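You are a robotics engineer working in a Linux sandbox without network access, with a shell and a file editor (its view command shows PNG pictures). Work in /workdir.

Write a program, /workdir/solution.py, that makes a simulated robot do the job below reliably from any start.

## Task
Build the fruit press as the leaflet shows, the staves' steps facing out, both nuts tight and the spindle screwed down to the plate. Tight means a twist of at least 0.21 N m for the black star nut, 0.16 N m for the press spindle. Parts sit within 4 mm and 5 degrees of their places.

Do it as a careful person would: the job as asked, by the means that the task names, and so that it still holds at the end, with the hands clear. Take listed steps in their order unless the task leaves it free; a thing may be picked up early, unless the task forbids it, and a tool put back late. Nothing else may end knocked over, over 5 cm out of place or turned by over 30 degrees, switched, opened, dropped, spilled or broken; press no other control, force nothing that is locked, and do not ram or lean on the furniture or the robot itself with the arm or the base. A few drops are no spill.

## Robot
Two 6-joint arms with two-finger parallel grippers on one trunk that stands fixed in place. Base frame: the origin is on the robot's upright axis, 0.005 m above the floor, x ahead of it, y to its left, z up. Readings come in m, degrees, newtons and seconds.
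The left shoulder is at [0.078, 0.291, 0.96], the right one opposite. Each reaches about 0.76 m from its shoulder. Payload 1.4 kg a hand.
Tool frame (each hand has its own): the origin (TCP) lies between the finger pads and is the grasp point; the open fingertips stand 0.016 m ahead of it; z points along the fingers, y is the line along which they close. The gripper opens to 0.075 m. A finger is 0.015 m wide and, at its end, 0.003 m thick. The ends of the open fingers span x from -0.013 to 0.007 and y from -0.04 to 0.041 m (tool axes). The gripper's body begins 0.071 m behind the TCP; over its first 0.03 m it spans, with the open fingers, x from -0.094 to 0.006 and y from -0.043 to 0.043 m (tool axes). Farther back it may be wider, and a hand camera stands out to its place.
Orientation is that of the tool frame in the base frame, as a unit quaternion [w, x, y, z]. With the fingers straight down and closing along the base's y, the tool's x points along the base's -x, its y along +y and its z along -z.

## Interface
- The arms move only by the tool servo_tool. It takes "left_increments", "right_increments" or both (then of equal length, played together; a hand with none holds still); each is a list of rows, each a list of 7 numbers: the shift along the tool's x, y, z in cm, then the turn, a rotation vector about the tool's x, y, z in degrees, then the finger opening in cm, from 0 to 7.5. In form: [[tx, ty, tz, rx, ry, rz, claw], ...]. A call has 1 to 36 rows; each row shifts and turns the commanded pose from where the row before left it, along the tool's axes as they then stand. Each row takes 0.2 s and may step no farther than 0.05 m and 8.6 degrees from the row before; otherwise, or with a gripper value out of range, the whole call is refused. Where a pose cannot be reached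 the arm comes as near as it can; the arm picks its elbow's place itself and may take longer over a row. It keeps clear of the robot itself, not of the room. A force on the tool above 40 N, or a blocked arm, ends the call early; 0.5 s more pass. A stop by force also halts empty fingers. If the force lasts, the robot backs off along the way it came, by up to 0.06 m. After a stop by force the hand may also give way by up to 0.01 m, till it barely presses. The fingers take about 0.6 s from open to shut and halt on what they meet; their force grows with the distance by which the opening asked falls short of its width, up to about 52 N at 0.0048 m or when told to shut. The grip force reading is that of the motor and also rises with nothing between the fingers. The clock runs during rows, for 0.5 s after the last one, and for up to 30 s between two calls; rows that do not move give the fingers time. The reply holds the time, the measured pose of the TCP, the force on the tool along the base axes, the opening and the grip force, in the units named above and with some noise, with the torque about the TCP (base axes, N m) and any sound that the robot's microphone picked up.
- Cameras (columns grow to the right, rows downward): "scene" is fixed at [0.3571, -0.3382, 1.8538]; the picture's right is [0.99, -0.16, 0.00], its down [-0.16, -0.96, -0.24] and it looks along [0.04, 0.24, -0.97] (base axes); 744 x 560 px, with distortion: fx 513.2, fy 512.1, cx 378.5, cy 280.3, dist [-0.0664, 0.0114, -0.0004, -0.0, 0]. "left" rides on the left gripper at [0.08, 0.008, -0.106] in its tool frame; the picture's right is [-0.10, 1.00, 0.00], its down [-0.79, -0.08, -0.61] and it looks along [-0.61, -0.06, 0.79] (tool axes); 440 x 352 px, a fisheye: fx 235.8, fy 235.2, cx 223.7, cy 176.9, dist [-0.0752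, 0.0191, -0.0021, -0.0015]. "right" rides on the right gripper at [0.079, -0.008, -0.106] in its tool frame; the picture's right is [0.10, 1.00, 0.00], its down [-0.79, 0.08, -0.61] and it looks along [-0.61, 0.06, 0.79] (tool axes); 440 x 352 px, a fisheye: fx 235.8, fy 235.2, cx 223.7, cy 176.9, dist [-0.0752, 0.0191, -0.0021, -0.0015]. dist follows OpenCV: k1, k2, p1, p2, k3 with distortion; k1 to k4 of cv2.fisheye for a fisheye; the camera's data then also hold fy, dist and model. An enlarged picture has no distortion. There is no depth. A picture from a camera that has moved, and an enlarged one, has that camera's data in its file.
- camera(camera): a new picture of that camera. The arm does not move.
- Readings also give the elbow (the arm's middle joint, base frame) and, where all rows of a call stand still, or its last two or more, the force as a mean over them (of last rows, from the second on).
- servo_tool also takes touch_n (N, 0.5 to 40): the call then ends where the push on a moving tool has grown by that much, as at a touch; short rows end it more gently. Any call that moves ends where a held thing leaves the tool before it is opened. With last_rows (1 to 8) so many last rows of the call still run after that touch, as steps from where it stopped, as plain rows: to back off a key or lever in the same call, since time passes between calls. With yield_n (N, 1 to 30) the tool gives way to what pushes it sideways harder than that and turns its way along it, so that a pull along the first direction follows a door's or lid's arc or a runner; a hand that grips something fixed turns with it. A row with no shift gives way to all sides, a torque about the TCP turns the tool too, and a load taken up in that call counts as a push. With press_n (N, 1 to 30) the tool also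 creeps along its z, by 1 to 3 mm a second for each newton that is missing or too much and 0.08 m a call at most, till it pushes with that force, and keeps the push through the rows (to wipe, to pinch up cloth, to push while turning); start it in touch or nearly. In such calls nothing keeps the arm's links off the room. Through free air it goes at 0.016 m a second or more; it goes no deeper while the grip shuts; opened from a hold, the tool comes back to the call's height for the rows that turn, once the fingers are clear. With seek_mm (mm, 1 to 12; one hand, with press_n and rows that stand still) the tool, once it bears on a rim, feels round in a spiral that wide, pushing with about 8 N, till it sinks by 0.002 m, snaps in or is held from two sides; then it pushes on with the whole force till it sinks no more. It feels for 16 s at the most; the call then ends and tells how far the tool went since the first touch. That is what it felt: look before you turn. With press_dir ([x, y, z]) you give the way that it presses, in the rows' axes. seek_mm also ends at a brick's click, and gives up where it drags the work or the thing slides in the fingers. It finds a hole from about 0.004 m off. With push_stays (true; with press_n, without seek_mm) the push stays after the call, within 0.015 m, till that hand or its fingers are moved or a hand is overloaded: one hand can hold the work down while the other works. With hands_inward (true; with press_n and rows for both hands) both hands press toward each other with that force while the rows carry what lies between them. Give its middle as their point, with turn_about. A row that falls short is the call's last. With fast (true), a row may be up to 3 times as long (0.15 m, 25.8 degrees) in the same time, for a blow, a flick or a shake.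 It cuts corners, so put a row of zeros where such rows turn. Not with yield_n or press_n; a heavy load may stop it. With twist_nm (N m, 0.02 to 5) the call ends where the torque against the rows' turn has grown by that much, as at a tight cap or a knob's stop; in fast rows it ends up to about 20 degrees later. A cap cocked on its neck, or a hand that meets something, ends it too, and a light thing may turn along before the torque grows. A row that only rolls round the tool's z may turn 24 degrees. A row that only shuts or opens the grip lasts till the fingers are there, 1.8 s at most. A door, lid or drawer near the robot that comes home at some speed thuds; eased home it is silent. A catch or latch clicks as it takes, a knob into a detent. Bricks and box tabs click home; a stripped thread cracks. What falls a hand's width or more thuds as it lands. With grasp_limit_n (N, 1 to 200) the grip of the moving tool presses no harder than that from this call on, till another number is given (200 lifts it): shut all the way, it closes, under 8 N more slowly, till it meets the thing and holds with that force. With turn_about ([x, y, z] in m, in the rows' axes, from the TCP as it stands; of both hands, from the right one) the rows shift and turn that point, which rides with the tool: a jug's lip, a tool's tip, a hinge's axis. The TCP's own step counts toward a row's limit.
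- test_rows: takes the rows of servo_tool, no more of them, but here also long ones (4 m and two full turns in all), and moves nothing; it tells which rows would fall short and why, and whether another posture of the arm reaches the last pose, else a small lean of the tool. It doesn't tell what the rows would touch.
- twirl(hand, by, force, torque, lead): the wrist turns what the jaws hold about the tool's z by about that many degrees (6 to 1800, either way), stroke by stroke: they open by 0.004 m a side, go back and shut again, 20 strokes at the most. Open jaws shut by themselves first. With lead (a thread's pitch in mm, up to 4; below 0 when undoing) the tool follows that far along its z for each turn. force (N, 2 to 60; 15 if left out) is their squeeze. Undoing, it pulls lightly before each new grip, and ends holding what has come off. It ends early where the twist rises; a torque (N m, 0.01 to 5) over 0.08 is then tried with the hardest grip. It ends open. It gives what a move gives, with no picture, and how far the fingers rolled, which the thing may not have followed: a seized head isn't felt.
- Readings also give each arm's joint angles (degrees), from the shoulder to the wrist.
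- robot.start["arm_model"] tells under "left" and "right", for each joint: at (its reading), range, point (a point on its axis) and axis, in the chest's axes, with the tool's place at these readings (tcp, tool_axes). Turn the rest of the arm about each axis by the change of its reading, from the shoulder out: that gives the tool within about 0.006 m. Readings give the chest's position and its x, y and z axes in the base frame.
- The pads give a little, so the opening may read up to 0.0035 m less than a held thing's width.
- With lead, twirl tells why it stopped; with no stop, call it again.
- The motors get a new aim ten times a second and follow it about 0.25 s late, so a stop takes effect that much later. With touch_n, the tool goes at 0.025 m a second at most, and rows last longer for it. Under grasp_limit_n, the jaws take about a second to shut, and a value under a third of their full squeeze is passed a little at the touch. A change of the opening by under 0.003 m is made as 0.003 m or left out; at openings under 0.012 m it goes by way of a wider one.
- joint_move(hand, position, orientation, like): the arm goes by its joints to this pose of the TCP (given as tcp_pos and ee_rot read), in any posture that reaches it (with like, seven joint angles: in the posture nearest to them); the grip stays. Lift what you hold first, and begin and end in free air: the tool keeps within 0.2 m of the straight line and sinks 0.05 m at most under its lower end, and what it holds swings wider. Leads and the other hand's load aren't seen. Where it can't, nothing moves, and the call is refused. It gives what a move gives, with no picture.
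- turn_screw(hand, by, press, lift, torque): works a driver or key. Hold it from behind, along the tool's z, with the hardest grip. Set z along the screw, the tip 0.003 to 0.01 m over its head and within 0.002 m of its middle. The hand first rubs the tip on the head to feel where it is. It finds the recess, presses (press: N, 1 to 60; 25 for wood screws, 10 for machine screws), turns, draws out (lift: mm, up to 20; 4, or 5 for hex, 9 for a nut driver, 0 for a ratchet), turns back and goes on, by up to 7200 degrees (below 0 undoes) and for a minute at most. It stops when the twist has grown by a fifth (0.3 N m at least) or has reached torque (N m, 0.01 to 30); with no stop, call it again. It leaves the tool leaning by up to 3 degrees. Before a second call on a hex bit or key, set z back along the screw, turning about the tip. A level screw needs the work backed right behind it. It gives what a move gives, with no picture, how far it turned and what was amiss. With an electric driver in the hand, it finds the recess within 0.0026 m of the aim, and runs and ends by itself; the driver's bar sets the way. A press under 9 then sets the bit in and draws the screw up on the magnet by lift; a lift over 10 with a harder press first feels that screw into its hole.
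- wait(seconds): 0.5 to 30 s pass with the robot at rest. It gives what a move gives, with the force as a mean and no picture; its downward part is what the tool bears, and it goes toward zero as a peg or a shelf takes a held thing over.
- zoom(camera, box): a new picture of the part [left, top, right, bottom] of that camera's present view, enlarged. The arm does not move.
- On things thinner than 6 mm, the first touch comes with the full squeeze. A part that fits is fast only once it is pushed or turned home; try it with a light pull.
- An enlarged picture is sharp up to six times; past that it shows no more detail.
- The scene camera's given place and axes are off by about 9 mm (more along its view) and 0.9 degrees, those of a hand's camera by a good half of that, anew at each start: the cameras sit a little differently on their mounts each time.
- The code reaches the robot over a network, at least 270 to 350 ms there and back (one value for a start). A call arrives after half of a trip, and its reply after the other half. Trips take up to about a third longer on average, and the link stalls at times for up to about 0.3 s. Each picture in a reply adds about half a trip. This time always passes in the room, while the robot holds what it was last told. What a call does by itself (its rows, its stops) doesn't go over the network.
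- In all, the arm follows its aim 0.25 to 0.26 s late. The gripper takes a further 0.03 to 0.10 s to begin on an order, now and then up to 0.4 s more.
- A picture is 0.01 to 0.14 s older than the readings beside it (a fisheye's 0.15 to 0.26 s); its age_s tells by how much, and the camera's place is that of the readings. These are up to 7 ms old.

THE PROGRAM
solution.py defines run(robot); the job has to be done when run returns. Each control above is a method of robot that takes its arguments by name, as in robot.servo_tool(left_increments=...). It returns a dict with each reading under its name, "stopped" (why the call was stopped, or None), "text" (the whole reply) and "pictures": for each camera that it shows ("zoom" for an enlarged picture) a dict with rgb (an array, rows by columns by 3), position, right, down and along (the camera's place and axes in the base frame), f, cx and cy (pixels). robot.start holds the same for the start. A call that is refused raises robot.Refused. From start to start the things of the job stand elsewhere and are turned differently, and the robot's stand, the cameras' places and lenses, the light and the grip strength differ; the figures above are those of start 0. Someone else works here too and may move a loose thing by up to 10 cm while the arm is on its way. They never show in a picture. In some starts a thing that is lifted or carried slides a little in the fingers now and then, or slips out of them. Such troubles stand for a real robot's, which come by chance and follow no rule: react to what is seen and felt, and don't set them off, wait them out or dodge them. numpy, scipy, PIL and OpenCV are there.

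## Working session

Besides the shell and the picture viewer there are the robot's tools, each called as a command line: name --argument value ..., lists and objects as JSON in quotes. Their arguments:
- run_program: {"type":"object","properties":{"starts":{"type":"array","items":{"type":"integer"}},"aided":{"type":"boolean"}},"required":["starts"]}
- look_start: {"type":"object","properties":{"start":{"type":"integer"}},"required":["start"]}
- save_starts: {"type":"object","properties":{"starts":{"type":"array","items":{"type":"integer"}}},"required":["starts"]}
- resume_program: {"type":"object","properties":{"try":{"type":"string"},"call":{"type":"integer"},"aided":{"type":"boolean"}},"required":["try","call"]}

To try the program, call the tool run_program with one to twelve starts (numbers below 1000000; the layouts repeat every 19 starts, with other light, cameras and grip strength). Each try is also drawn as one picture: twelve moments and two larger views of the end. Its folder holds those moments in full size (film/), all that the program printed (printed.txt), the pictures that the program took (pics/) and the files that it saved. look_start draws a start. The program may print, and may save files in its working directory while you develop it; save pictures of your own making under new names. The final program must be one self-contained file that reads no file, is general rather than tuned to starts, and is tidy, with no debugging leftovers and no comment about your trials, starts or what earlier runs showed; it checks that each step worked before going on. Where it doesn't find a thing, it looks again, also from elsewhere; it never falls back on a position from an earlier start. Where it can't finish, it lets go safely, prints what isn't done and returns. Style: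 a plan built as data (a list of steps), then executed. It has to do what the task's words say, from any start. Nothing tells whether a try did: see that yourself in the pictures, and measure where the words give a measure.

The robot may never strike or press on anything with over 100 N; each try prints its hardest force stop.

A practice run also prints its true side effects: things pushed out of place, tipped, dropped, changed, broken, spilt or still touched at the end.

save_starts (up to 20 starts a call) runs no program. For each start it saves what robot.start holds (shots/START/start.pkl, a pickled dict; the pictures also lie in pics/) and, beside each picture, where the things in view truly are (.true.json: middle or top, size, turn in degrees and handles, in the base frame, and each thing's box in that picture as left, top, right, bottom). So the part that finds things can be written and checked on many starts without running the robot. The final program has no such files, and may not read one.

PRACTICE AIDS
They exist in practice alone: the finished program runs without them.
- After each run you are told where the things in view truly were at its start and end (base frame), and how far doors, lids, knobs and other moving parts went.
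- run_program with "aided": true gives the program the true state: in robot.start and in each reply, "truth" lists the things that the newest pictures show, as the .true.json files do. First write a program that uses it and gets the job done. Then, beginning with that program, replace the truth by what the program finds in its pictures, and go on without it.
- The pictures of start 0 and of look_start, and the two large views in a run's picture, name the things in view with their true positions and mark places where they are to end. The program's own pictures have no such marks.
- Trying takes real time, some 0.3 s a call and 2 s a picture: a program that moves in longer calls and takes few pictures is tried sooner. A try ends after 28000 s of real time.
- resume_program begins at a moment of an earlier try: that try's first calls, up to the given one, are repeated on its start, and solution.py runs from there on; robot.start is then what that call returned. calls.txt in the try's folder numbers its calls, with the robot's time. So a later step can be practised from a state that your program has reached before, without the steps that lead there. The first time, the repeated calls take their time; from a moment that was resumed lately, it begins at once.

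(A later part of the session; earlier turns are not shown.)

```bash
cd /workdir && cat src/a_geom.py src/b_models.py
```

```text
import contextlib
import itertools
from collections import namedtuple

import cv2
import numpy as np
from scipy import ndimage
from scipy.sparse.csgraph import dijkstra
from scipy.spatial.distance import cdist
from scipy.spatial.transform import Rotation

MM = 1e-3
DEG = np.pi / 180
X, Y, Z = np.eye(3)
HANDS = ("left", "right")
inv = np.linalg.inv
norm = np.linalg.norm


# ---------------------------------------------------------------- poses and meshes

def rot(vector):
    return cv2.Rodrigues(np.array(vector, float))[0]


def rotvec(matrix):
    return Rotation.from_matrix(matrix).as_rotvec()


def pose(place=(0, 0, 0), turn=None):
    T = np.eye(4)
    T[:3, 3] = place
    if turn is not None:
        T[:3, :3] = turn if np.ndim(turn) == 2 else rot(turn)
    return T


def apply(T, points):
    return np.asarray(points) @ np.swapaxes(T[..., :3, :3], -1, -2) + (
        T[..., None, :3, 3] if np.ndim(points) > 1 else T[..., :3, 3])


def shifted(T, by):
    T = T.copy()
    T[..., :3, 3] += by
    return T


def turn_about(point, vector):
    R = rot(vector)
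    return pose(point - R @ point, R)


def twist(T):
    return np.r_[T[:3, 3], rotvec(T[:3, :3])]


def unit(v):
    return v / (norm(v, axis=-1, keepdims=True) + 1e-12)


def wrap(angle, period=2 * np.pi):
    return (angle + period / 2) % period - period / 2


def bearing(v):
    return np.arctan2(v[..., 1], v[..., 0])


def adjoint(T):
    A = np.zeros((6, 6))
    A[:3, :3] = A[3:, 3:] = T[:3, :3]
    x, y, z = T[:3, 3]
    A[:3, 3:] = np.array([[0, -z, y], [z, 0, -x], [-y, x, 0]]) @ T[:3, :3]
    return A


def axis_turn(axis, angle):
    R = np.zeros(np.shape(angle) + (3, 3))
    i, j = (axis + 1) % 3, (axis + 2) % 3
    R[..., axis, axis] = 1
    R[..., i, i] = R[..., j, j] = np.cos(angle)
    R[..., j, i] = np.sin(angle)
    R[..., i, j] = -R[..., j, i]
    return R


def poses(place, R):
    T = np.zeros(np.broadcast_shapes(np.shape(place)[:-1], R.shape[:-2]) + (4, 4))
    T[..., :3, :3], T[..., :3, 3], T[..., 3, 3] = R, place, 1
    return T


def yawed(angle, place=(0, 0, 0)):
    return poses(place, axis_turn(2, angle))


def tool_axes(heading, lean, roll=0.0):
    """Fingers down, swung up by `lean` toward `heading`, then rolled about themselves."""
    return axis_turn(2, heading) @ axis_turn(1, np.pi - np.asarray(lean)) @ axis_turn(2, roll)


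def grid(*values):
    return np.stack(np.meshgrid(*values, indexing="ij"), -1).reshape(-1, len(values))


UNKNOWN, TABLE, WOOD, RED, BLACK, STEEL, WHITE, BRASS, GREY = range(9)


def loft(rings, material, closed=False):
    """A solid through equal-sized rings of points (mm): (vertices, triangles, material)."""
    rings = np.array(rings, float) * MM
    k, n = rings.shape[:2]
    index = np.arange(k * n).reshape(k, n)
    a, b = (index, np.roll(index, -1, 0)) if closed else (index[:-1], index[1:])
    c, d = np.roll(b, -1, 1), np.roll(a, -1, 1)
    faces = [np.stack([a, b, c], -1).reshape(-1, 3), np.stack([a, c, d], -1).reshape(-1, 3)]
    points = rings.reshape(-1, 3)
    if not closed:
        points = np.vstack([points, rings[0].mean(0), rings[-1].mean(0)])
        faces.append(np.c_[index[0], np.roll(index[0], -1), np.full(n, k * n)])
        faces.append(np.c_[np.roll(index[-1], -1), index[-1], np.full(n, k * n + 1)])
    faces = np.vstack(faces)
    return points, faces if np.linalg.det(points[faces]).sum() > 0 else faces[:, ::-1], material


def column(profile, material, n=32, at=(0, 0), phase=0.0):
    """A turned solid from (radius, height) pairs."""
    a = (np.arange(n) + phase) * 2 * np.pi / n
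    return loft([np.c_[at[0] + r * np.cos(a), at[1] + r * np.sin(a), np.full(n, z)] for r, z in profile], material)


def ring(section, material, n=48, arc=None):
    """A closed section of (radius, height) pairs swept round the upright axis."""
    angles = np.linspace(*(arc or (0, 360)), n, endpoint=arc is not None) * DEG
    r, z = np.array(section, float).T
    return loft([np.c_[r * np.cos(a), r * np.sin(a), z] for a in angles], material, arc is None)


def tube(r0, r1, z0, z1, material, n=48, arc=None):
    return ring([(r0, z0), (r1, z0), (r1, z1), (r0, z1)], material, n, arc)


def box(x0, x1, y0, y1, z0, z1, material):
    return loft([[(x0, y0, z), (x1, y0, z), (x1, y1, z), (x0, y1, z)] for z in (z0, z1)], material)


class Mesh:
    """Triangles with the edges that can show in a picture."""

    def __init__(self, solids):
        starts = np.cumsum([0] + [len(s[0]) for s in solids])
        self.points = np.vstack([s[0] for s in solids])
        self.faces = np.vstack([s[1] + k for s, k in zip(solids, starts)])
        self.material = np.concatenate([np.full(len(s[1]), s[2]) for s in solids])
        a, b, c = self.points[self.faces].transpose(1, 0, 2)
        self.normals = unit(np.cross(b - a, c - a) / MM ** 2)
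        pairs = np.sort(np.stack([self.faces, np.roll(self.faces, -1, 1)], -1).reshape(-1, 2), 1)
        order = np.lexsort(pairs.T)
        sides = (order // 3).reshape(-1, 2)
        bend = (self.normals[sides[:, 0]] * self.normals[sides[:, 1]]).sum(1)
        keep = bend < np.cos(1 * DEG)
        self.edges, self.sides, self.crease = pairs[order[::2]][keep], sides[keep], bend[keep] < np.cos(28 * DEG)
        self.centre = (self.points.min(0) + self.points.max(0)) / 2
        self.radius = norm(self.points - self.centre, axis=1).max()

    def scatter(self, count):
        """Random points on the faces, with the face that each lies on."""
        rng = np.random.default_rng(0)
        a, b, c = corners = self.points[self.faces].transpose(1, 0, 2)
        area = norm(np.cross(b - a, c - a), axis=1)
        face = rng.choice(len(area), count, p=area / area.sum())
        return np.einsum("nk,knj->nj", rng.dirichlet([1] * 3, count), corners[:, face]), face


def spread_out(points, count):
    """The indices of some of the points that lie far apart."""
    chosen, distance = [], norm(points - points.mean(0), axis=1) + 1e3
    for _ in range(min(count, len(points))):
        chosen.append(distance.argmax())
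        distance = np.minimum(distance, norm(points - points[chosen[-1]], axis=1))
    return chosen


def slab(x0, x1, y0, y1, z0, z1, tilt=0):
    """The distance function of a box (mm), which may be tilted about the x axis."""
    low, high, R = np.array([x0, y0, z0]) * MM, np.array([x1, y1, z1]) * MM, rot(tilt * DEG * X)
    return lambda p: beyond(np.abs(p @ R - (low + high) / 2) - (high - low) / 2)


def drum(r0, r1, z0, z1, x=0, y=0):
    """The distance function of an upright tube (mm), solid where r0 is 0."""
    low, high = np.array([r0 or -r1, z0]) * MM, np.array([r1, z1]) * MM
    return lambda p: beyond(np.abs(np.stack([np.hypot(p[..., 0] - x * MM, p[..., 1] - y * MM), p[..., 2]], -1)
                                   - (low + high) / 2) - (high - low) / 2)


def beyond(excess):
    return norm(np.maximum(excess, 0), axis=-1) + np.minimum(excess.max(-1), 0)


# ---------------------------------------------------------------- the things (sizes in mm)

# Sections of a finger in the tool's frame: z, x from, x to, inner face, outer face.
FINGER = np.array([(16, -5.2, 5.0, 0, 2.0), (13.5, -9.3, 7.3, 0, 2.2), (2, -18.4, 6.9, 0, 4.3), (-12, -31.1, 6.9, 0.7, 6.7),
                   (-24, -41.7, 7.2, 1.3, 11.3), (-36, -52.8, 7.2, 2.0, 16.3), (-48, -72.3, 6.8, 2.9, 21.9),
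                   (-60, -89.5, 5.1, 3.5, 24.6)])
PAD = np.array([(x, 0, z) for z in range(-8, 17) for x in range(-20, 8)
                if np.interp(-z, -FINGER[:, 0], FINGER[:, 1]) <= x <= np.interp(-z, -FINGER[:, 0], FINGER[:, 2])]) * MM
LEANS = np.arange(-24, 85, 6) * DEG
UPRIGHT = pose()


def grips(places, headings, low, depth, width, cost=0.0, rest=UPRIGHT, short=0):
    """Grasps from above of a part in one of its resting poses, the fingertips `low` over its foot."""
    found = []
    for place, heading, lean in itertools.product(places, headings, LEANS):
        R = tool_axes(0, lean)
        pad = PAD @ R.T
        patch = pad[pad[:, 2] < pad[:, 2].min() + depth * MM]
        tool = pose([-patch[:, 0].mean() - short * MM, 0, low * MM - pad[:, 2].min()], R)
        found.append((inv(rest) @ yawed(heading * DEG, np.r_[place, 0] * MM) @ tool, width * MM, cost))
    return found


class Kind:
    """A sort of thing: how it looks, the room it takes, how it can lie and how it can be held."""

    def __init__(self, name, solids, bulk, turns=1, mass=0.0, grasps=(), rests=(), squeeze=200, look_alikes=()):
        self.name, self.mesh, self.bulk, self.turns = name, Mesh(solids), bulk, turns
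        self.mass, self.rests, self.squeeze = mass, [UPRIGHT, *rests], squeeze
        self.look_alikes = [UPRIGHT, *look_alikes]
        points, faces = self.mesh.scatter(3000)
        self.skin = points[spread_out(points, int(np.clip(self.mesh.radius * 1100, 30, 120)))]
        normals, materials = self.mesh.normals[faces], self.mesh.material[faces]
        exposed = self.distance(points + np.array([9, 16, 28, 45])[:, None, None] * MM * (normals + Z / 2)).min(0) > -MM
        vague = np.isin(materials, (UNKNOWN, STEEL) if RED in materials else UNKNOWN)
        shown = np.flatnonzero(exposed & (normals[:, 2] > -0.4) & ~vague)[:len(self.skin) + 20]
        self.samples = (points - 1.5 * MM * normals)[shown], normals[shown], materials[shown]
        self.grasps, self.widths, self.costs = (np.array([g[k] for g in grasps]) for k in range(3))

    def distance(self, points):
        return np.min([piece(points) for piece in self.bulk], 0)


def base_solids():
    solids = [box(-125, 125, -149.8, 90.2, 0, 12.2, WOOD), column([(28, 12.2), (26.5, 54)], RED, 24),
              column([(81.8, 54), (81.8, 60)], RED, 48), tube(77.6, 81.85, 54, 70.8, RED, arc=(-83.6, 263.6)),
              ring([(65.3, 60), (70.8, 60), (70.8, 75.9), (66.3, 75.9), (65.3, 74.4)], RED),
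              column([(55.8, 60), (55.8, 74.2)], RED, 8, phase=0.5),
              column([(55.8, 74.2), (55.8, 75.2), (54.7, 76.2)], STEEL, 8, phase=0.5),
              box(-11.8, 11.8, -98.3, -77.6, 54, 60, RED), box(-29.5, 29.5, -86.3, -80.3, 12.2, 20, BLACK)]
    for s in (-1, 1):
        solids += [column([(7, 12.2), (7, 178)], STEEL, 20, (102 * s, 0)),
                   column([(3.9, 178), (3.9, 203.5), (2.7, 205)], STEEL, 16, (102 * s, 0)),
                   box(9.1 * s, 11.8 * s, -98.3, -77.6, 54, 70.8, RED),
                   box(29.5 * s, 35.6 * s, -126.3, -80.3, 12.2, 20, BLACK)]
    for k in range(8):
        A, B = axis_turn(2, np.array([k, k + 1]) * np.pi / 4)
        solids.append(loft([[A @ (51.1, w, z), A @ (64, w, z), B @ (64, -w, z), B @ (51.1, -w, z)]
                            for w, z in ((18.4, 60), (18.4, 74.4), (19.4, 75.9))], RED))
    return solids


def stave_section(z, half, inner, outer):
    x = np.linspace(half, -half, 7)
    return np.c_[np.r_[-half, half, x], np.r_[inner, inner, np.sqrt((58.5 + outer) ** 2 - x * x) - 58.5], np.full(9, z)]


def stave_kind():
    sections = [(0, 18, -6.5, 6.5), (72.8, 18, -6.5, 6.5), (73, 18, -6.5, 2), (91.8, 18, -6.5, 2), (95, 16.5, -5, 0.5)]
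    flat = [pose(np.array([0, 47.5 * s, 6.5]) * MM, 90 * DEG * s * X) for s in (1, -1)]
    on_edge = [pose(np.array([-47.5 * s, 0, 18]) * MM, 90 * DEG * s * Y) for s in (1, -1)]
    grasps = grips([(0, -2.25)], (0, 180), 77, 15, 8.5) + grips([(0, -3.4)], (90, -90), 78, 14, 36, 0.2, short=4)
    for s, lying, edgewise in zip((1, -1), flat, on_edge):
        grasps += grips([(0, -16 * s)], (90, -90), 2.5, 9, 36, 1.5, lying)
        grasps += grips([(37 * s, -2.25)], (0, 180), 8, 20, 8.5, 1.5, edgewise)
    return Kind("stave", [loft([stave_section(*s) for s in sections], WOOD)],
                [slab(-18, 18, -6.5, 5.5, 0, 73), slab(-18, 18, -6.5, 1.2, 73, 94)], 1, 0.03, grasps, flat + on_edge,
                look_alikes=[yawed(np.pi)])


def hoop_kind(name, inner, outer, lug, material):
    grasps = []
    for s in (-1, 1):
        grasps += grips([(s * (outer + 14), 0)], [90 + 90 * s], 3, 13, 2 * lug)
    for angle in (a for a in range(0, 360, 15) if 25 < a % 180 < 155):
        place = (inner + outer) / 2 * axis_turn(2, angle * DEG)[:2, 0]
        grasps += grips([place], (angle + 90, angle - 90), 3, 13, outer - inner, 0.5)
    lugs = [box(s * (outer - 0.3), s * (outer + 21.4), -lug, lug, 0, 16, material) for s in (-1, 1)]
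    bulk = [drum(inner, outer, 0, 16), slab(outer, outer + 21.5, -lug, lug, 0, 16),
            slab(-outer - 21.5, -outer, -lug, lug, 0, 16)]
    return Kind(name, [tube(inner, outer, 0, 16, material, 64), *lugs], bulk, 2, 0.08, grasps)


CENTRE = [(0, 0)]
ROUND, FLATS = range(0, 360, 15), np.arange(22.5, 360, 45)
SPINDLE_LYING = pose(np.array([-45, 0, 4.2]) * MM, 75.2 * DEG * Y) @ yawed(22.5 * DEG)

BASE = Kind("base", base_solids(),
            [slab(-125, 125, -150, 90, 0, 12), drum(0, 82, 54, 71), drum(0, 71, 54, 76), drum(0, 28, 12, 54),
             slab(-12, 12, -99, -77, 54, 71), slab(-36, -29.5, -126, -80, 12, 20), slab(29.5, 36, -126, -80, 12, 20),
             *[drum(0, r, 12, top, x) for x in (-102, 102) for r, top in ((7, 178), (4, 206))]])
CUP = Kind("cup", [tube(25.5, 28, 0, 34, WHITE), column([(25.5, 0), (25.5, 2)], WHITE, 48)], [drum(0, 28, 0, 34)],
           24, 0.03, grips(CENTRE, ROUND, 14, 20, 56), squeeze=15)
STAVE = stave_kind()
BLACK_HOOP = hoop_kind("black hoop", 66.5, 69.5, 4.6, BLACK)
STEEL_HOOP = hoop_kind("steel hoop", 62.3, 64.9, 4.3, STEEL)
PLATE = Kind("plate", [column([(47.5, 0), (49.5, 2), (49.5, 14)], WOOD, 48), column([(13, 14), (13, 96)], WOOD)],
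             [drum(0, 49.5, 0, 14), drum(0, 13, 14, 96)], 24, 0.1, grips(CENTRE, ROUND, 78, 18, 26))
BAR = Kind("crossbar", [box(-117.8, 117.8, -15, 15, 0, 16, RED), tube(7.6, 13, 16, 22, BRASS, 24),
                        *[column([(4.3, 15), (4.3, 16.1)], UNKNOWN, 20, (x, 0)) for x in (-102, 102)]],
           [slab(-118, 118, -15, 15, 0, 15), drum(0, 13, 15, 22)], 2, 0.15,
           grips(CENTRE, (0, 180), 3, 13, 30) + grips(CENTRE, [a for a in ROUND if 40 < a % 180 < 140], 17, 5, 26, 3))
NUT = Kind("nut", [column([(9, 0), (9, 4.5)], BLACK, 24), column([(15, 4.5), (15, 16)], BLACK, 8),
                   column([(4.35, 15), (4.35, 16.1)], GREY, 16)], [drum(0, 15, 0, 16)],
           8, 0.015, grips(CENTRE, FLATS, 5, 11, 27.7))
SPINDLE = Kind("spindle", [column([(3.9, 0), (5.6, 5), (5.6, 60)], STEEL, 20), column([(20.7, 60), (20.7, 72)], BLACK, 8)],
               [drum(0, 6, 0, 60), drum(0, 20.5, 60, 72)], 8, 0.06,
               grips(CENTRE, FLATS, 56, 16, 38.3) + grips([(18.8, 0)], (0, 180), 11, 18, 38.3, 0.3, SPINDLE_LYING),
               [SPINDLE_LYING])
HOLDER = Kind("spindle holder", [box(-29.5, 29.5, -29.5, 29.5, 0, 35, GREY), column([(6.5, 34), (6.5, 35.1)], BLACK, 16)],
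              [slab(-30, 30, -30, 30, 0, 35)], 4)
RACK_SLOTS = grid(np.array([-1.5, -0.5, 0.5, 1.5]) * 51.3, [-23.5, 23.5])
RACK = Kind("rack", [box(-106.5, 106.5, -45, 45, 0, 25, GREY),
                     *[box(x - 18.6, x + 18.6, y - 7.3, y + 7.3, 24, 25.1, BLACK) for x, y in RACK_SLOTS]],
            [slab(-107, 107, -47, 47, 0, 26)], 2)
SEATS = {(STAVE, RACK): [pose(np.r_[slot, 8] * MM) for slot in RACK_SLOTS], (SPINDLE, HOLDER): [pose(8 * MM * Z)]}
LEAFLET = Kind("leaflet", [loft([[(x, 0, 2), (x, 150, 260), (x, 153, 258), (x, 3, 0)] for x in (-208, 208)], WHITE)],
               [slab(-220, 220, -10, 15, 0, 310, -30), slab(-220, 220, 70, 190, 0, 130)])
BENCH = Kind("table", [box(-360, 360, -650, 650, -30, 0, TABLE)], [slab(-365, 900, -1500, 1500, -300, 0)], 2)
TRUNK = Kind("trunk", [box(-70, 170, -425, 425, 835, 893, UNKNOWN), column([(30, 893), (30, 1650)], UNKNOWN, 8, (-30, 0))],
             [slab(-70, 175, -430, 430, 825, 900), drum(0, 45, 0, 1700, -30), drum(0, 100, 0, 850),
              drum(0, 55, 890, 1010, 60, -300), drum(0, 55, 890, 1010, 60, 300)])
```

```bash
cd /workdir && cat src/c_vision.py
```

```text
# ---------------------------------------------------------------- pictures and edge fitting

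class Frame:
    """A pose that hangs on a parent frame (None: the robot's base frame); it may carry a mesh."""

    def __init__(self, local, parent=None, mesh=None):
        self.local, self.parent, self.mesh = local, parent, mesh

    @property
    def T(self):
        return self.local if self.parent is None else self.parent.T @ self.local

    def put(self, T, parent=None):
        self.parent, self.local = parent, T if parent is None else inv(parent.T) @ T

    def chain(self):
        return [self] + (self.parent.chain() if self.parent else [])


class Belief:
    """The joint covariance of the errors of some frames (shifts along and turns about their own axes)."""

    def __init__(self):
        self.slots, self.P = {}, np.zeros((0, 0))

    def loosen(self, frame, mm, degrees, axes=None, keep=1.0):
        """Add doubt about a frame, given in its own axes or in those of the pose `axes`."""
        if frame not in self.slots:
            self.slots[frame] = slice(len(self.P), len(self.P) + 6)
            self.P = np.pad(self.P, (0, 6))
        slot = self.slots[frame]
        self.P[slot] *= keep
        self.P[:, slot] *= keep
        spread = np.r_[np.ones(3) * mm * MM, np.ones(3) * degrees * DEG]
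        A = (np.eye(6) if axes is None else adjoint(inv(frame.T) @ axes)) * spread
        self.P[slot, slot] += A @ A.T
        return self

    def reset(self, frame, mm, degrees, axes=None):
        return self.loosen(frame, mm, degrees, axes, keep=0.0)

    def link(self, frame, other):
        """How the errors move `frame` against `other`, in the axes of `frame`."""
        A, back = np.zeros((6, len(self.P))), inv(frame.T)
        mine, theirs = set(frame.chain()), set(other.chain())
        for part in (mine ^ theirs) & self.slots.keys():
            A[:, self.slots[part]] = adjoint(back @ part.T) * (1 if part in mine else -1)
        return A

    def doubt(self, frame, other, point=(0, 0, 0)):
        """The deviation (m) of a point of `frame` against `other`."""
        A = (adjoint(inv(pose(point))) @ self.link(frame, other))[:3]
        return np.sqrt(np.trace(A @ self.P @ A.T))

    def move(self, step):
        for frame, slot in self.slots.items():
            if step[slot].any():
                frame.local = frame.local @ pose(step[slot][:3], step[slot][3:])

    def draw(self, rng):
        spread, axes = np.linalg.eigh(self.P)
        return axes @ (np.sqrt(np.maximum(spread - 1e-12, 0)) * rng.normal(size=len(spread))) * (np.diag(self.P) > 0)

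    def save(self):
        return self.P.copy(), [frame.local for frame in self.slots]

    def restore(self, saved):
        self.P = saved[0].copy()
        for frame, local in zip(self.slots, saved[1]):
            frame.local = local


def log_colours(rgb, gain=1, blur=0.7):
    """Brightness, red over green and green over blue, all as logarithms."""
    r, g, b = np.log(cv2.GaussianBlur(rgb * np.float32(gain), (0, 0), blur) / 150 + 0.08).transpose(2, 0, 1)
    return np.dstack([(r + g + b) / 3, r - g, g - b])


def white_balance(pixels):
    """The channel gains that bring the commonest green among the pixels, the table's, to its usual value."""
    pixels = pixels[::len(pixels) // 1500 + 1].astype(np.float32)
    r, g, b = np.log(pixels + 12).T
    green = (2 * g - r - b > 0.14) & (r < g + 0.02) & (r > g - 0.3) & (b < g + 0.02) & (g > 4.2)
    if green.sum() < 20:
        return None
    tone = np.c_[g / 0.3, (r - g) / 0.03, (g - b) / 0.04][green]
    alike = np.abs(tone[:, None] - tone[::5]).max(2) < 1
    return np.float32([133, 152, 130]) / np.median(pixels[green][alike[:, alike.sum(0).argmax()]], 0)


def sample(image, uv):
    flat = uv.reshape(-1, 2).astype(np.float32)
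    count = len(flat)
    flat = np.pad(flat, ((0, 256 - count % 256), (0, 0))).reshape(-1, 256, 2)
    out = cv2.remap(image, flat, None, cv2.INTER_LINEAR, borderMode=cv2.BORDER_REPLICATE)
    return out.reshape((-1,) + image.shape[2:])[:count].reshape(uv.shape[:-1] + image.shape[2:])


class View:
    """An enlarged (undistorted) picture and the frame of the camera that took it."""

    def __init__(self, picture, camera, gain):
        self.camera, self.rgb = camera, picture["rgb"]
        self.f, self.middle = picture["f"], np.array([picture["cx"], picture["cy"]]) - 0.5
        self.size = np.array(self.rgb.shape[1::-1])
        self.colour, self.blockers = log_colours(self.rgb, gain), []

    def pixels(self, local):
        return self.f * local[..., :2] / np.maximum(local[..., 2:], 1e-3) + self.middle

    def project(self, points):
        return self.pixels(apply(inv(self.camera.T), points))

    def inside(self, uv, border=0):
        return np.all((uv >= border) & (uv <= self.size - 1 - border), -1)

    def rays(self, uv):
        return np.concatenate([(uv - self.middle) / self.f, np.ones(uv.shape[:-1] + (1,))], -1)

    def disc(self, body):
        """The direction to a body, the angle that it spans from there, and its depth."""
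        centre = apply(inv(self.camera.T) @ body.T, body.mesh.centre)
        share = body.mesh.radius / norm(centre)
        return unit(centre), np.arcsin(share) if share < 1 else np.pi, centre[2]

    def shows(self, body):
        way, span, _ = self.disc(body)
        rays = unit(self.rays(self.size * np.array([(0.5, 0.5), (0, 0), (0, 1), (1, 0), (1, 1)])))
        return np.arccos(min(way @ rays[0], 1)) < span + np.arccos((rays @ rays[0]).min())

    def overlap(self, a, b):
        (way_a, span_a, _), (way_b, span_b, _) = self.disc(a), self.disc(b)
        return np.arccos(min(way_a @ way_b, 1)) < span_a + span_b

    def on_level(self, uv, height):
        T = self.camera.T
        d = self.rays(uv) @ T[:3, :3].T
        return T[:3, 3] + d * (height - T[2, 3]) / np.minimum(d[..., 2:], -1e-3)


class Rendering:
    """The bodies as a view should see them."""

    def __init__(self, view, bodies):
        self.view, self.placed = view, {}
        to_camera = inv(view.camera.T)
        parts = [(np.zeros((0, 3, 3)), np.zeros((0, 3)), np.zeros(0, int), np.zeros(0, int))]
        for number, body in enumerate(bodies):
            mesh, T = body.mesh, to_camera @ body.T
            points, normals = apply(T, mesh.points), mesh.normals @ T[:3, :3].T
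            corners = points[mesh.faces]
            front = (corners[:, 0] * normals).sum(1) < 0
            self.placed[body] = number, T, front
            shown = front & (corners[..., 2].max(1) > 0.002)
            parts.append((corners[shown], normals[shown], mesh.material[shown], np.full(shown.sum(), number)))
        corners, self.normals, self.material, self.owner = (np.concatenate(p) for p in zip(*parts))
        self.offset = (corners[:, 0] * self.normals).sum(1)
        self.rims = np.cross(corners, np.roll(corners, -1, 1))
        uv, behind = view.pixels(corners), 1e6 * (corners[..., 2:].min(1) < 0.002)
        self.low, self.high = uv.min(1) - behind, uv.max(1) + behind
        self.material, self.owner = np.r_[self.material, UNKNOWN], np.r_[self.owner, -1]
        self.normals, self.offset = np.vstack([self.normals, np.zeros(3)]), np.r_[self.offset, 1]

    def cast(self, uv):
        """The nearest triangle (-1 for none) and its depth under each pixel."""
        order = np.argsort(uv[:, 0])
        first = np.searchsorted(uv[order, 0], self.low[:, 0])
        count = np.searchsorted(uv[order, 0], self.high[:, 0]) - first
        t = np.repeat(np.arange(len(first)), count)
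        p = order[np.arange(len(t)) + np.repeat(first - np.cumsum(count) + count, count)]
        near = (uv[p, 1] >= self.low[t, 1]) & (uv[p, 1] <= self.high[t, 1])
        t, p = t[near], p[near]
        rays = self.view.rays(uv)
        hit = (np.einsum("nij,nj->ni", self.rims[t], rays[p]) <= 0).all(1)
        t, p = t[hit], p[hit]
        z = self.offset[t] / np.minimum((rays[p] * self.normals[t]).sum(1), -1e-9)
        far_first = np.argsort(-z)
        face, depth = np.full(len(uv), -1), np.full(len(uv), np.inf)
        face[p[far_first]], depth[p[far_first]] = t[far_first], z[far_first]
        return face, depth

    def edges(self, body, most=350):
        """Visible edge points of a body: place and direction in its frame, and the material on each side."""
        mesh, view = body.mesh, self.view
        number, T, front = self.placed[body]
        facing = front[mesh.sides].sum(1)
        ends = mesh.points[mesh.edges[(facing == 1) | (mesh.crease & (facing == 2))]]
        seen = apply(T, ends.reshape(-1, 3)).reshape(-1, 2, 3)
        length = np.minimum(norm(np.diff(view.pixels(seen), axis=1)[:, 0], axis=1), 600) * (seen[..., 2].min(1) > 0.01)
        total = np.r_[0, np.cumsum(length)]
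        along = np.arange(1.5, total[-1], max(3.0, total[-1] / 6000))
        k = np.searchsorted(total, along) - 1
        way = ends[k, 1] - ends[k, 0]
        points = ends[k, 0] + way * ((along - total[k]) / length[k])[:, None]
        keep = np.flatnonzero(view.inside(view.pixels(apply(T, points)), 4))
        keep = keep[::len(keep) // (3 * most) + 1]
        points, way = points[keep], unit(way[keep])
        local, uv, across = edge_pixels(view, T, points, way)
        face, depth = self.cast(np.vstack([uv, uv - 1.6 * across, uv + 1.6 * across]))
        (_, a, b), (z, za, zb) = face.reshape(3, -1), np.minimum(depth, 9).reshape(3, -1)
        flat = ((self.material[a] == self.material[b]) & ((self.normals[a] * self.normals[b]).sum(1) > 0.93)
                & (np.abs(za - zb) < 0.004))
        fold = ((self.normals[b] - self.normals[a])[:, :2] * across).sum(1)
        on_both = np.all([np.abs((local * self.normals[s]).sum(1) - self.offset[s]) < 0.001 for s in (a, b)], 0)
        hued = np.isin(self.material[[a, b]], (TABLE, WOOD, RED)).all(0) & (self.material[a] != self.material[b])
        groove = on_both & (fold < -0.3) & ~hued
        keep = np.flatnonzero((z > local[:, 2] - 0.0008) & ~flat & ~groove
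                              & ((self.owner[a] == number) | (self.owner[b] == number)))
        keep = keep[np.linspace(0, len(keep) - 1, min(most, len(keep))).astype(int)]
        return points[keep], way[keep], self.material[a[keep]], self.material[b[keep]]


def edge_pixels(view, T, points, way):
    local = apply(T, points)
    uv = view.pixels(local)
    d = unit(view.pixels(local + 1e-4 * way @ T[:3, :3].T) - uv)
    return local, uv, np.c_[-d[:, 1], d[:, 0]]


# Ranges of the three log colours for each material, as seen next to the table's green.
LOOKS = np.array([
    [(-9, 9), (-9, 9), (-9, 9)],
    [(-1.0, 0.4), (-0.16, -0.085), (0.10, 0.20)],
    [(-1.5, 0.4), (0.10, 0.28), (0.17, 0.44)],
    [(-2.1, 0.1), (0.40, 1.50), (-0.07, 0.20)],
    [(-2.8, -0.42), (-0.11, 0.06), (-0.09, 0.09)],
    [(-0.7, 0.7), (-0.16, 0.16), (-0.06, 0.19)],
    [(-0.5, 0.7), (-0.05, 0.02), (-0.04, 0.06)],
    [(-1.2, 0.5), (0.00, 0.25), (0.38, 1.50)],
    [(-2.2, -0.15), (-0.05, 0.04), (-0.18, 0.01)],
], np.float32)
SOFTNESS = np.float32([0.2, 0.035, 0.05])


def likeness(colour, material):
    """How much colours look like a material, from 0 to 1."""
    low, high = LOOKS[material, :, 0], LOOKS[material, :, 1]
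    off = (np.maximum(low - colour, 0) + np.maximum(colour - high, 0)) / SOFTNESS
    return np.exp(-0.5 * (off * off).sum(-1))


class Edges:
    """A body's edge points in one view, and the picture's edges that each might be."""

    def __init__(self, rendering, body, reach, most):
        self.view, self.body = rendering.view, body
        self.points, self.way, a, b = rendering.edges(body, most)
        _, self.uv, self.across = edge_pixels(self.view, self.to_camera(), self.points, self.way)
        steps = np.arange(-reach - 3, reach + 4)
        line = sample(self.view.colour, self.uv[:, None] + steps[:, None] * self.across[:, None])
        plain = a == b
        dark = np.isin(a, (BLACK, GREY, STEEL, WHITE)) | np.isin(b, (BLACK, GREY, STEEL, WHITE))
        gain = np.where((plain | dark)[:, None], np.float32([1, 1.5, 1]), np.float32([0.25, 2, 1]))
        level = np.exp(line[..., :1])
        slope = np.dstack([(level[:, 4:-2] - level[:, 2:-4]) / level.mean(1, keepdims=True), line[:, 4:-2, 1:] - line[:, 2:-4, 1:]])
        strength = norm(slope * gain[:, None], axis=2)
        fits = []
        for side, own, other in ((line[:, :-6], a, b), (line[:, 6:], b, a)):
            unknown = (own == UNKNOWN)[:, None]
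            like = likeness(side, np.where(own == UNKNOWN, other, own)[:, None])
            fits.append(np.where(unknown, 1 - 0.7 * like, 0.08 + 0.92 * like))
        left, mid, right = strength[:, :-2], strength[:, 1:-1], strength[:, 2:]
        score = (mid >= left) * (mid > right) * mid ** 2 / (mid ** 2 + np.where(plain, 0.1, 0.16)[:, None] ** 2)
        score = score * (fits[0] * fits[1])[:, 1:-1]
        place = steps[4:-4] + 0.5 * (right - left) / np.maximum(2 * mid - left - right, 1e-6)
        best = np.argsort(-score, 1)[:, :4]
        self.score, self.place = np.take_along_axis(score, best, 1), np.take_along_axis(place, best, 1)
        self.worth = np.where(plain, 0.35, 1.0)

    def to_camera(self):
        return inv(self.view.camera.T) @ self.body.T

    def match(self, spread):
        """For each point: its place in the camera's frame, the pixels to go and how sure that is."""
        local = apply(self.to_camera(), self.points)
        gap = self.place - ((self.view.pixels(local) - self.uv) * self.across).sum(1)[:, None]
        weight = self.score * np.exp(-0.5 * np.minimum((gap / spread) ** 2, 60))
        total = weight.sum(1)
        return local, (weight * gap).sum(1) / (total + 1e-20), total / (total + 0.12)

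    def agreement(self, spread):
        return (self.match(spread)[2] * self.worth).sum(), self.worth.sum()

    def jacobian(self, local):
        """Pixels that each point moves across its edge for a small move of the body."""
        push = np.c_[self.across, -(self.across * local[:, :2]).sum(1) / local[:, 2]] * self.view.f / local[:, 2:]
        push = push @ self.to_camera()[:3, :3]
        return np.c_[push, np.cross(self.points, push)]


Fit = namedtuple("Fit", "quality count")
GOOD_FIT, POOR_FIT = 0.62, 0.42


def fit(belief, views, bodies, scenery=(), reach=0.006, most=300, guess=0.0):
    """Update the belief till the bodies' edges, which may be `reach` off, lie on those of the pictures.

    Gives for each body the share of its visible edges that were found, and how many are visible.
    """
    moved, found = np.zeros(len(belief.P)) + guess, []
    belief.move(moved)
    for width in [reach / 2.2 ** k for k in range(8) if reach / 2.2 ** k > 0.0012] + [0.0005]:
        found = []
        for view in views:
            shown = [body for body in bodies if view.shows(body)]
            everything = dict.fromkeys([*bodies, *scenery, *view.blockers])
            rendering = shown and Rendering(view, [b for b in everything if any(view.overlap(b, s) for s in shown)])
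            for body in shown:
                scale = view.f / max(view.disc(body)[2], 0.08)
                pixels = float(np.clip(width * scale, 2, 45))
                edges = Edges(rendering, body, int(1.3 * pixels) + 3, most if width < 0.003 else most // 2)
                if len(edges.points) > 5:
                    found.append((edges, pixels, 0.0003 * scale))
        if not found:
            break
        A = np.vstack([belief.link(edges.body, edges.view.camera) for edges, _, _ in found])
        PA = belief.P @ A.T
        S, H, g = A @ PA, np.zeros((len(A), len(A))), np.zeros(len(A))
        for shrink in (0.7, 0.6, 0.5, 0.45, 0.4):
            for k, (edges, pixels, rough) in zip(range(0, len(A), 6), found):
                spread = max(pixels * shrink, 0.9)
                local, gap, sure = edges.match(spread)
                J = edges.jacobian(local)
                weight = sure * edges.worth / ((spread ** 2 + rough ** 2) * (2 + len(gap) / 40))
                H[k:k + 6, k:k + 6], g[k:k + 6] = J.T @ (J * weight[:, None]), J.T @ (weight * gap)
            gain = PA @ inv(np.eye(len(A)) + H @ S)
            step = gain @ (g + H @ A @ moved) - moved
            belief.move(step)
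            moved += step
    else:
        P = belief.P - gain @ H @ PA.T
        belief.P = (P + P.T) / 2
    DEBUG_FIT(views, found)  # DEV
    sums = {b: np.sum([e.agreement(max(1.5, r)) for e, _, r in found if e.body is b] + [(0, 1e-9)], 0) for b in bodies}
    return {body: Fit(hits / count, count) for body, (hits, count) in sums.items()}


def best_fit(belief, views, bodies, scenery, reach, tries):
    """Fit from several first guesses till one agrees well; the belief stays as it was if none does."""
    rng, before = np.random.default_rng(0), belief.save()
    best = 0.0, before
    for attempt in range(tries):
        result = fit(belief, views, bodies, scenery, reach, guess=belief.draw(rng) if attempt else 0.0)
        quality = min((f.quality for f in result.values() if f.count > 15), default=0.0)
        LOG("   fit", len(views), *[(round(f.quality, 2).item(), int(f.count)) for f in result.values()])  # DEV
        if quality > best[0]:
            best = quality, belief.save()
        belief.restore(before)
        if best[0] > GOOD_FIT - 0.02 * attempt:
            break
    if best[0] > POOR_FIT:
        belief.restore(best[1])
    return best[0]


class Eye:
    """One of the robot's cameras."""

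    def __init__(self, robot, name, frame):
        picture = robot.start["pictures"][name]
        self.robot, self.name, self.frame = robot, name, frame
        self.size = np.array(picture["rgb"].shape[1::-1])
        self.focal = np.array([picture["f"], picture.get("fy", picture["f"])])
        self.middle = np.array([picture["cx"], picture["cy"]])
        self.fisheye, self.bend = picture.get("model") == "fisheye", picture.get("dist", (0, 0))[:2]
        w, h = self.size // 6
        gain = white_balance(cv2.blur(picture["rgb"], (4, 4))[h:-h, w:-w].reshape(-1, 3))
        self.gain = np.ones(3) if gain is None else gain

    def pixels(self, local):
        off = norm(local[..., :2], axis=-1, keepdims=True) + 1e-9
        angle = np.minimum(np.arctan2(off, local[..., 2:]), 1.4 if self.fisheye else 1.0)
        r = angle if self.fisheye else np.tan(angle)
        return local[..., :2] / off * r * (1 + self.bend[0] * r ** 2 + self.bend[1] * r ** 4) * self.focal + self.middle

    def faces(self, point):
        """Whether a point is well in a hand camera's picture, and not behind the fingers."""
        u, v = self.pixels(apply(inv(self.frame.T), point)) / self.size
        return 0.2 < u < 0.8 and 0.14 < v < 0.47

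    def zoom(self, low, high):
        box = [int(v) for v in (*low, *high)]
        return View(self.robot.zoom(camera=self.name, box=box)["pictures"]["zoom"], self.frame, self.gain)

    def tiles(self, points):
        """Enlarged views that together show the points, as far as they are in sight."""
        uv = self.pixels(apply(inv(self.frame.T), points))
        limit = self.size * (1, 0.6 if self.fisheye else 1)
        uv = uv[np.all((uv > 0) & (uv < limit), 1)]
        if len(uv) < 10:
            return []
        low, span = uv.min(0), np.maximum(np.ptp(uv, axis=0), 40)
        count = np.ceil(span / 230)
        return [self.zoom(np.maximum(low + span * k / count - 22, 0), np.minimum(low + span * (k + 1) / count + 22, self.size))
                for k in grid(*map(np.arange, count))]

    def at(self, points, margin=0.01):
        """An enlarged view of the points, or None if they are out of sight."""
        local = apply(inv(self.frame.T), points)
        uv = self.pixels(local)
        uv = uv[np.all((uv > 0) & (uv < self.size), 1)]
        if len(uv) < 0.25 * len(local):
            return None
        half = np.ptp(uv, axis=0) / 2 + margin * self.focal / norm(local.mean(0))
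        half = np.maximum(half, max(self.size[0] / 12, 0.7 * half.max()))
        centre = (uv.min(0) + uv.max(0)) / 2
        return self.zoom(np.maximum(centre - half, 0), np.minimum(centre + half, self.size))


def camera_pose(picture):
    u, _, v = np.linalg.svd(np.array([picture["right"], picture["down"], picture["along"]]).T)
    return pose(picture["position"], u @ v)
```

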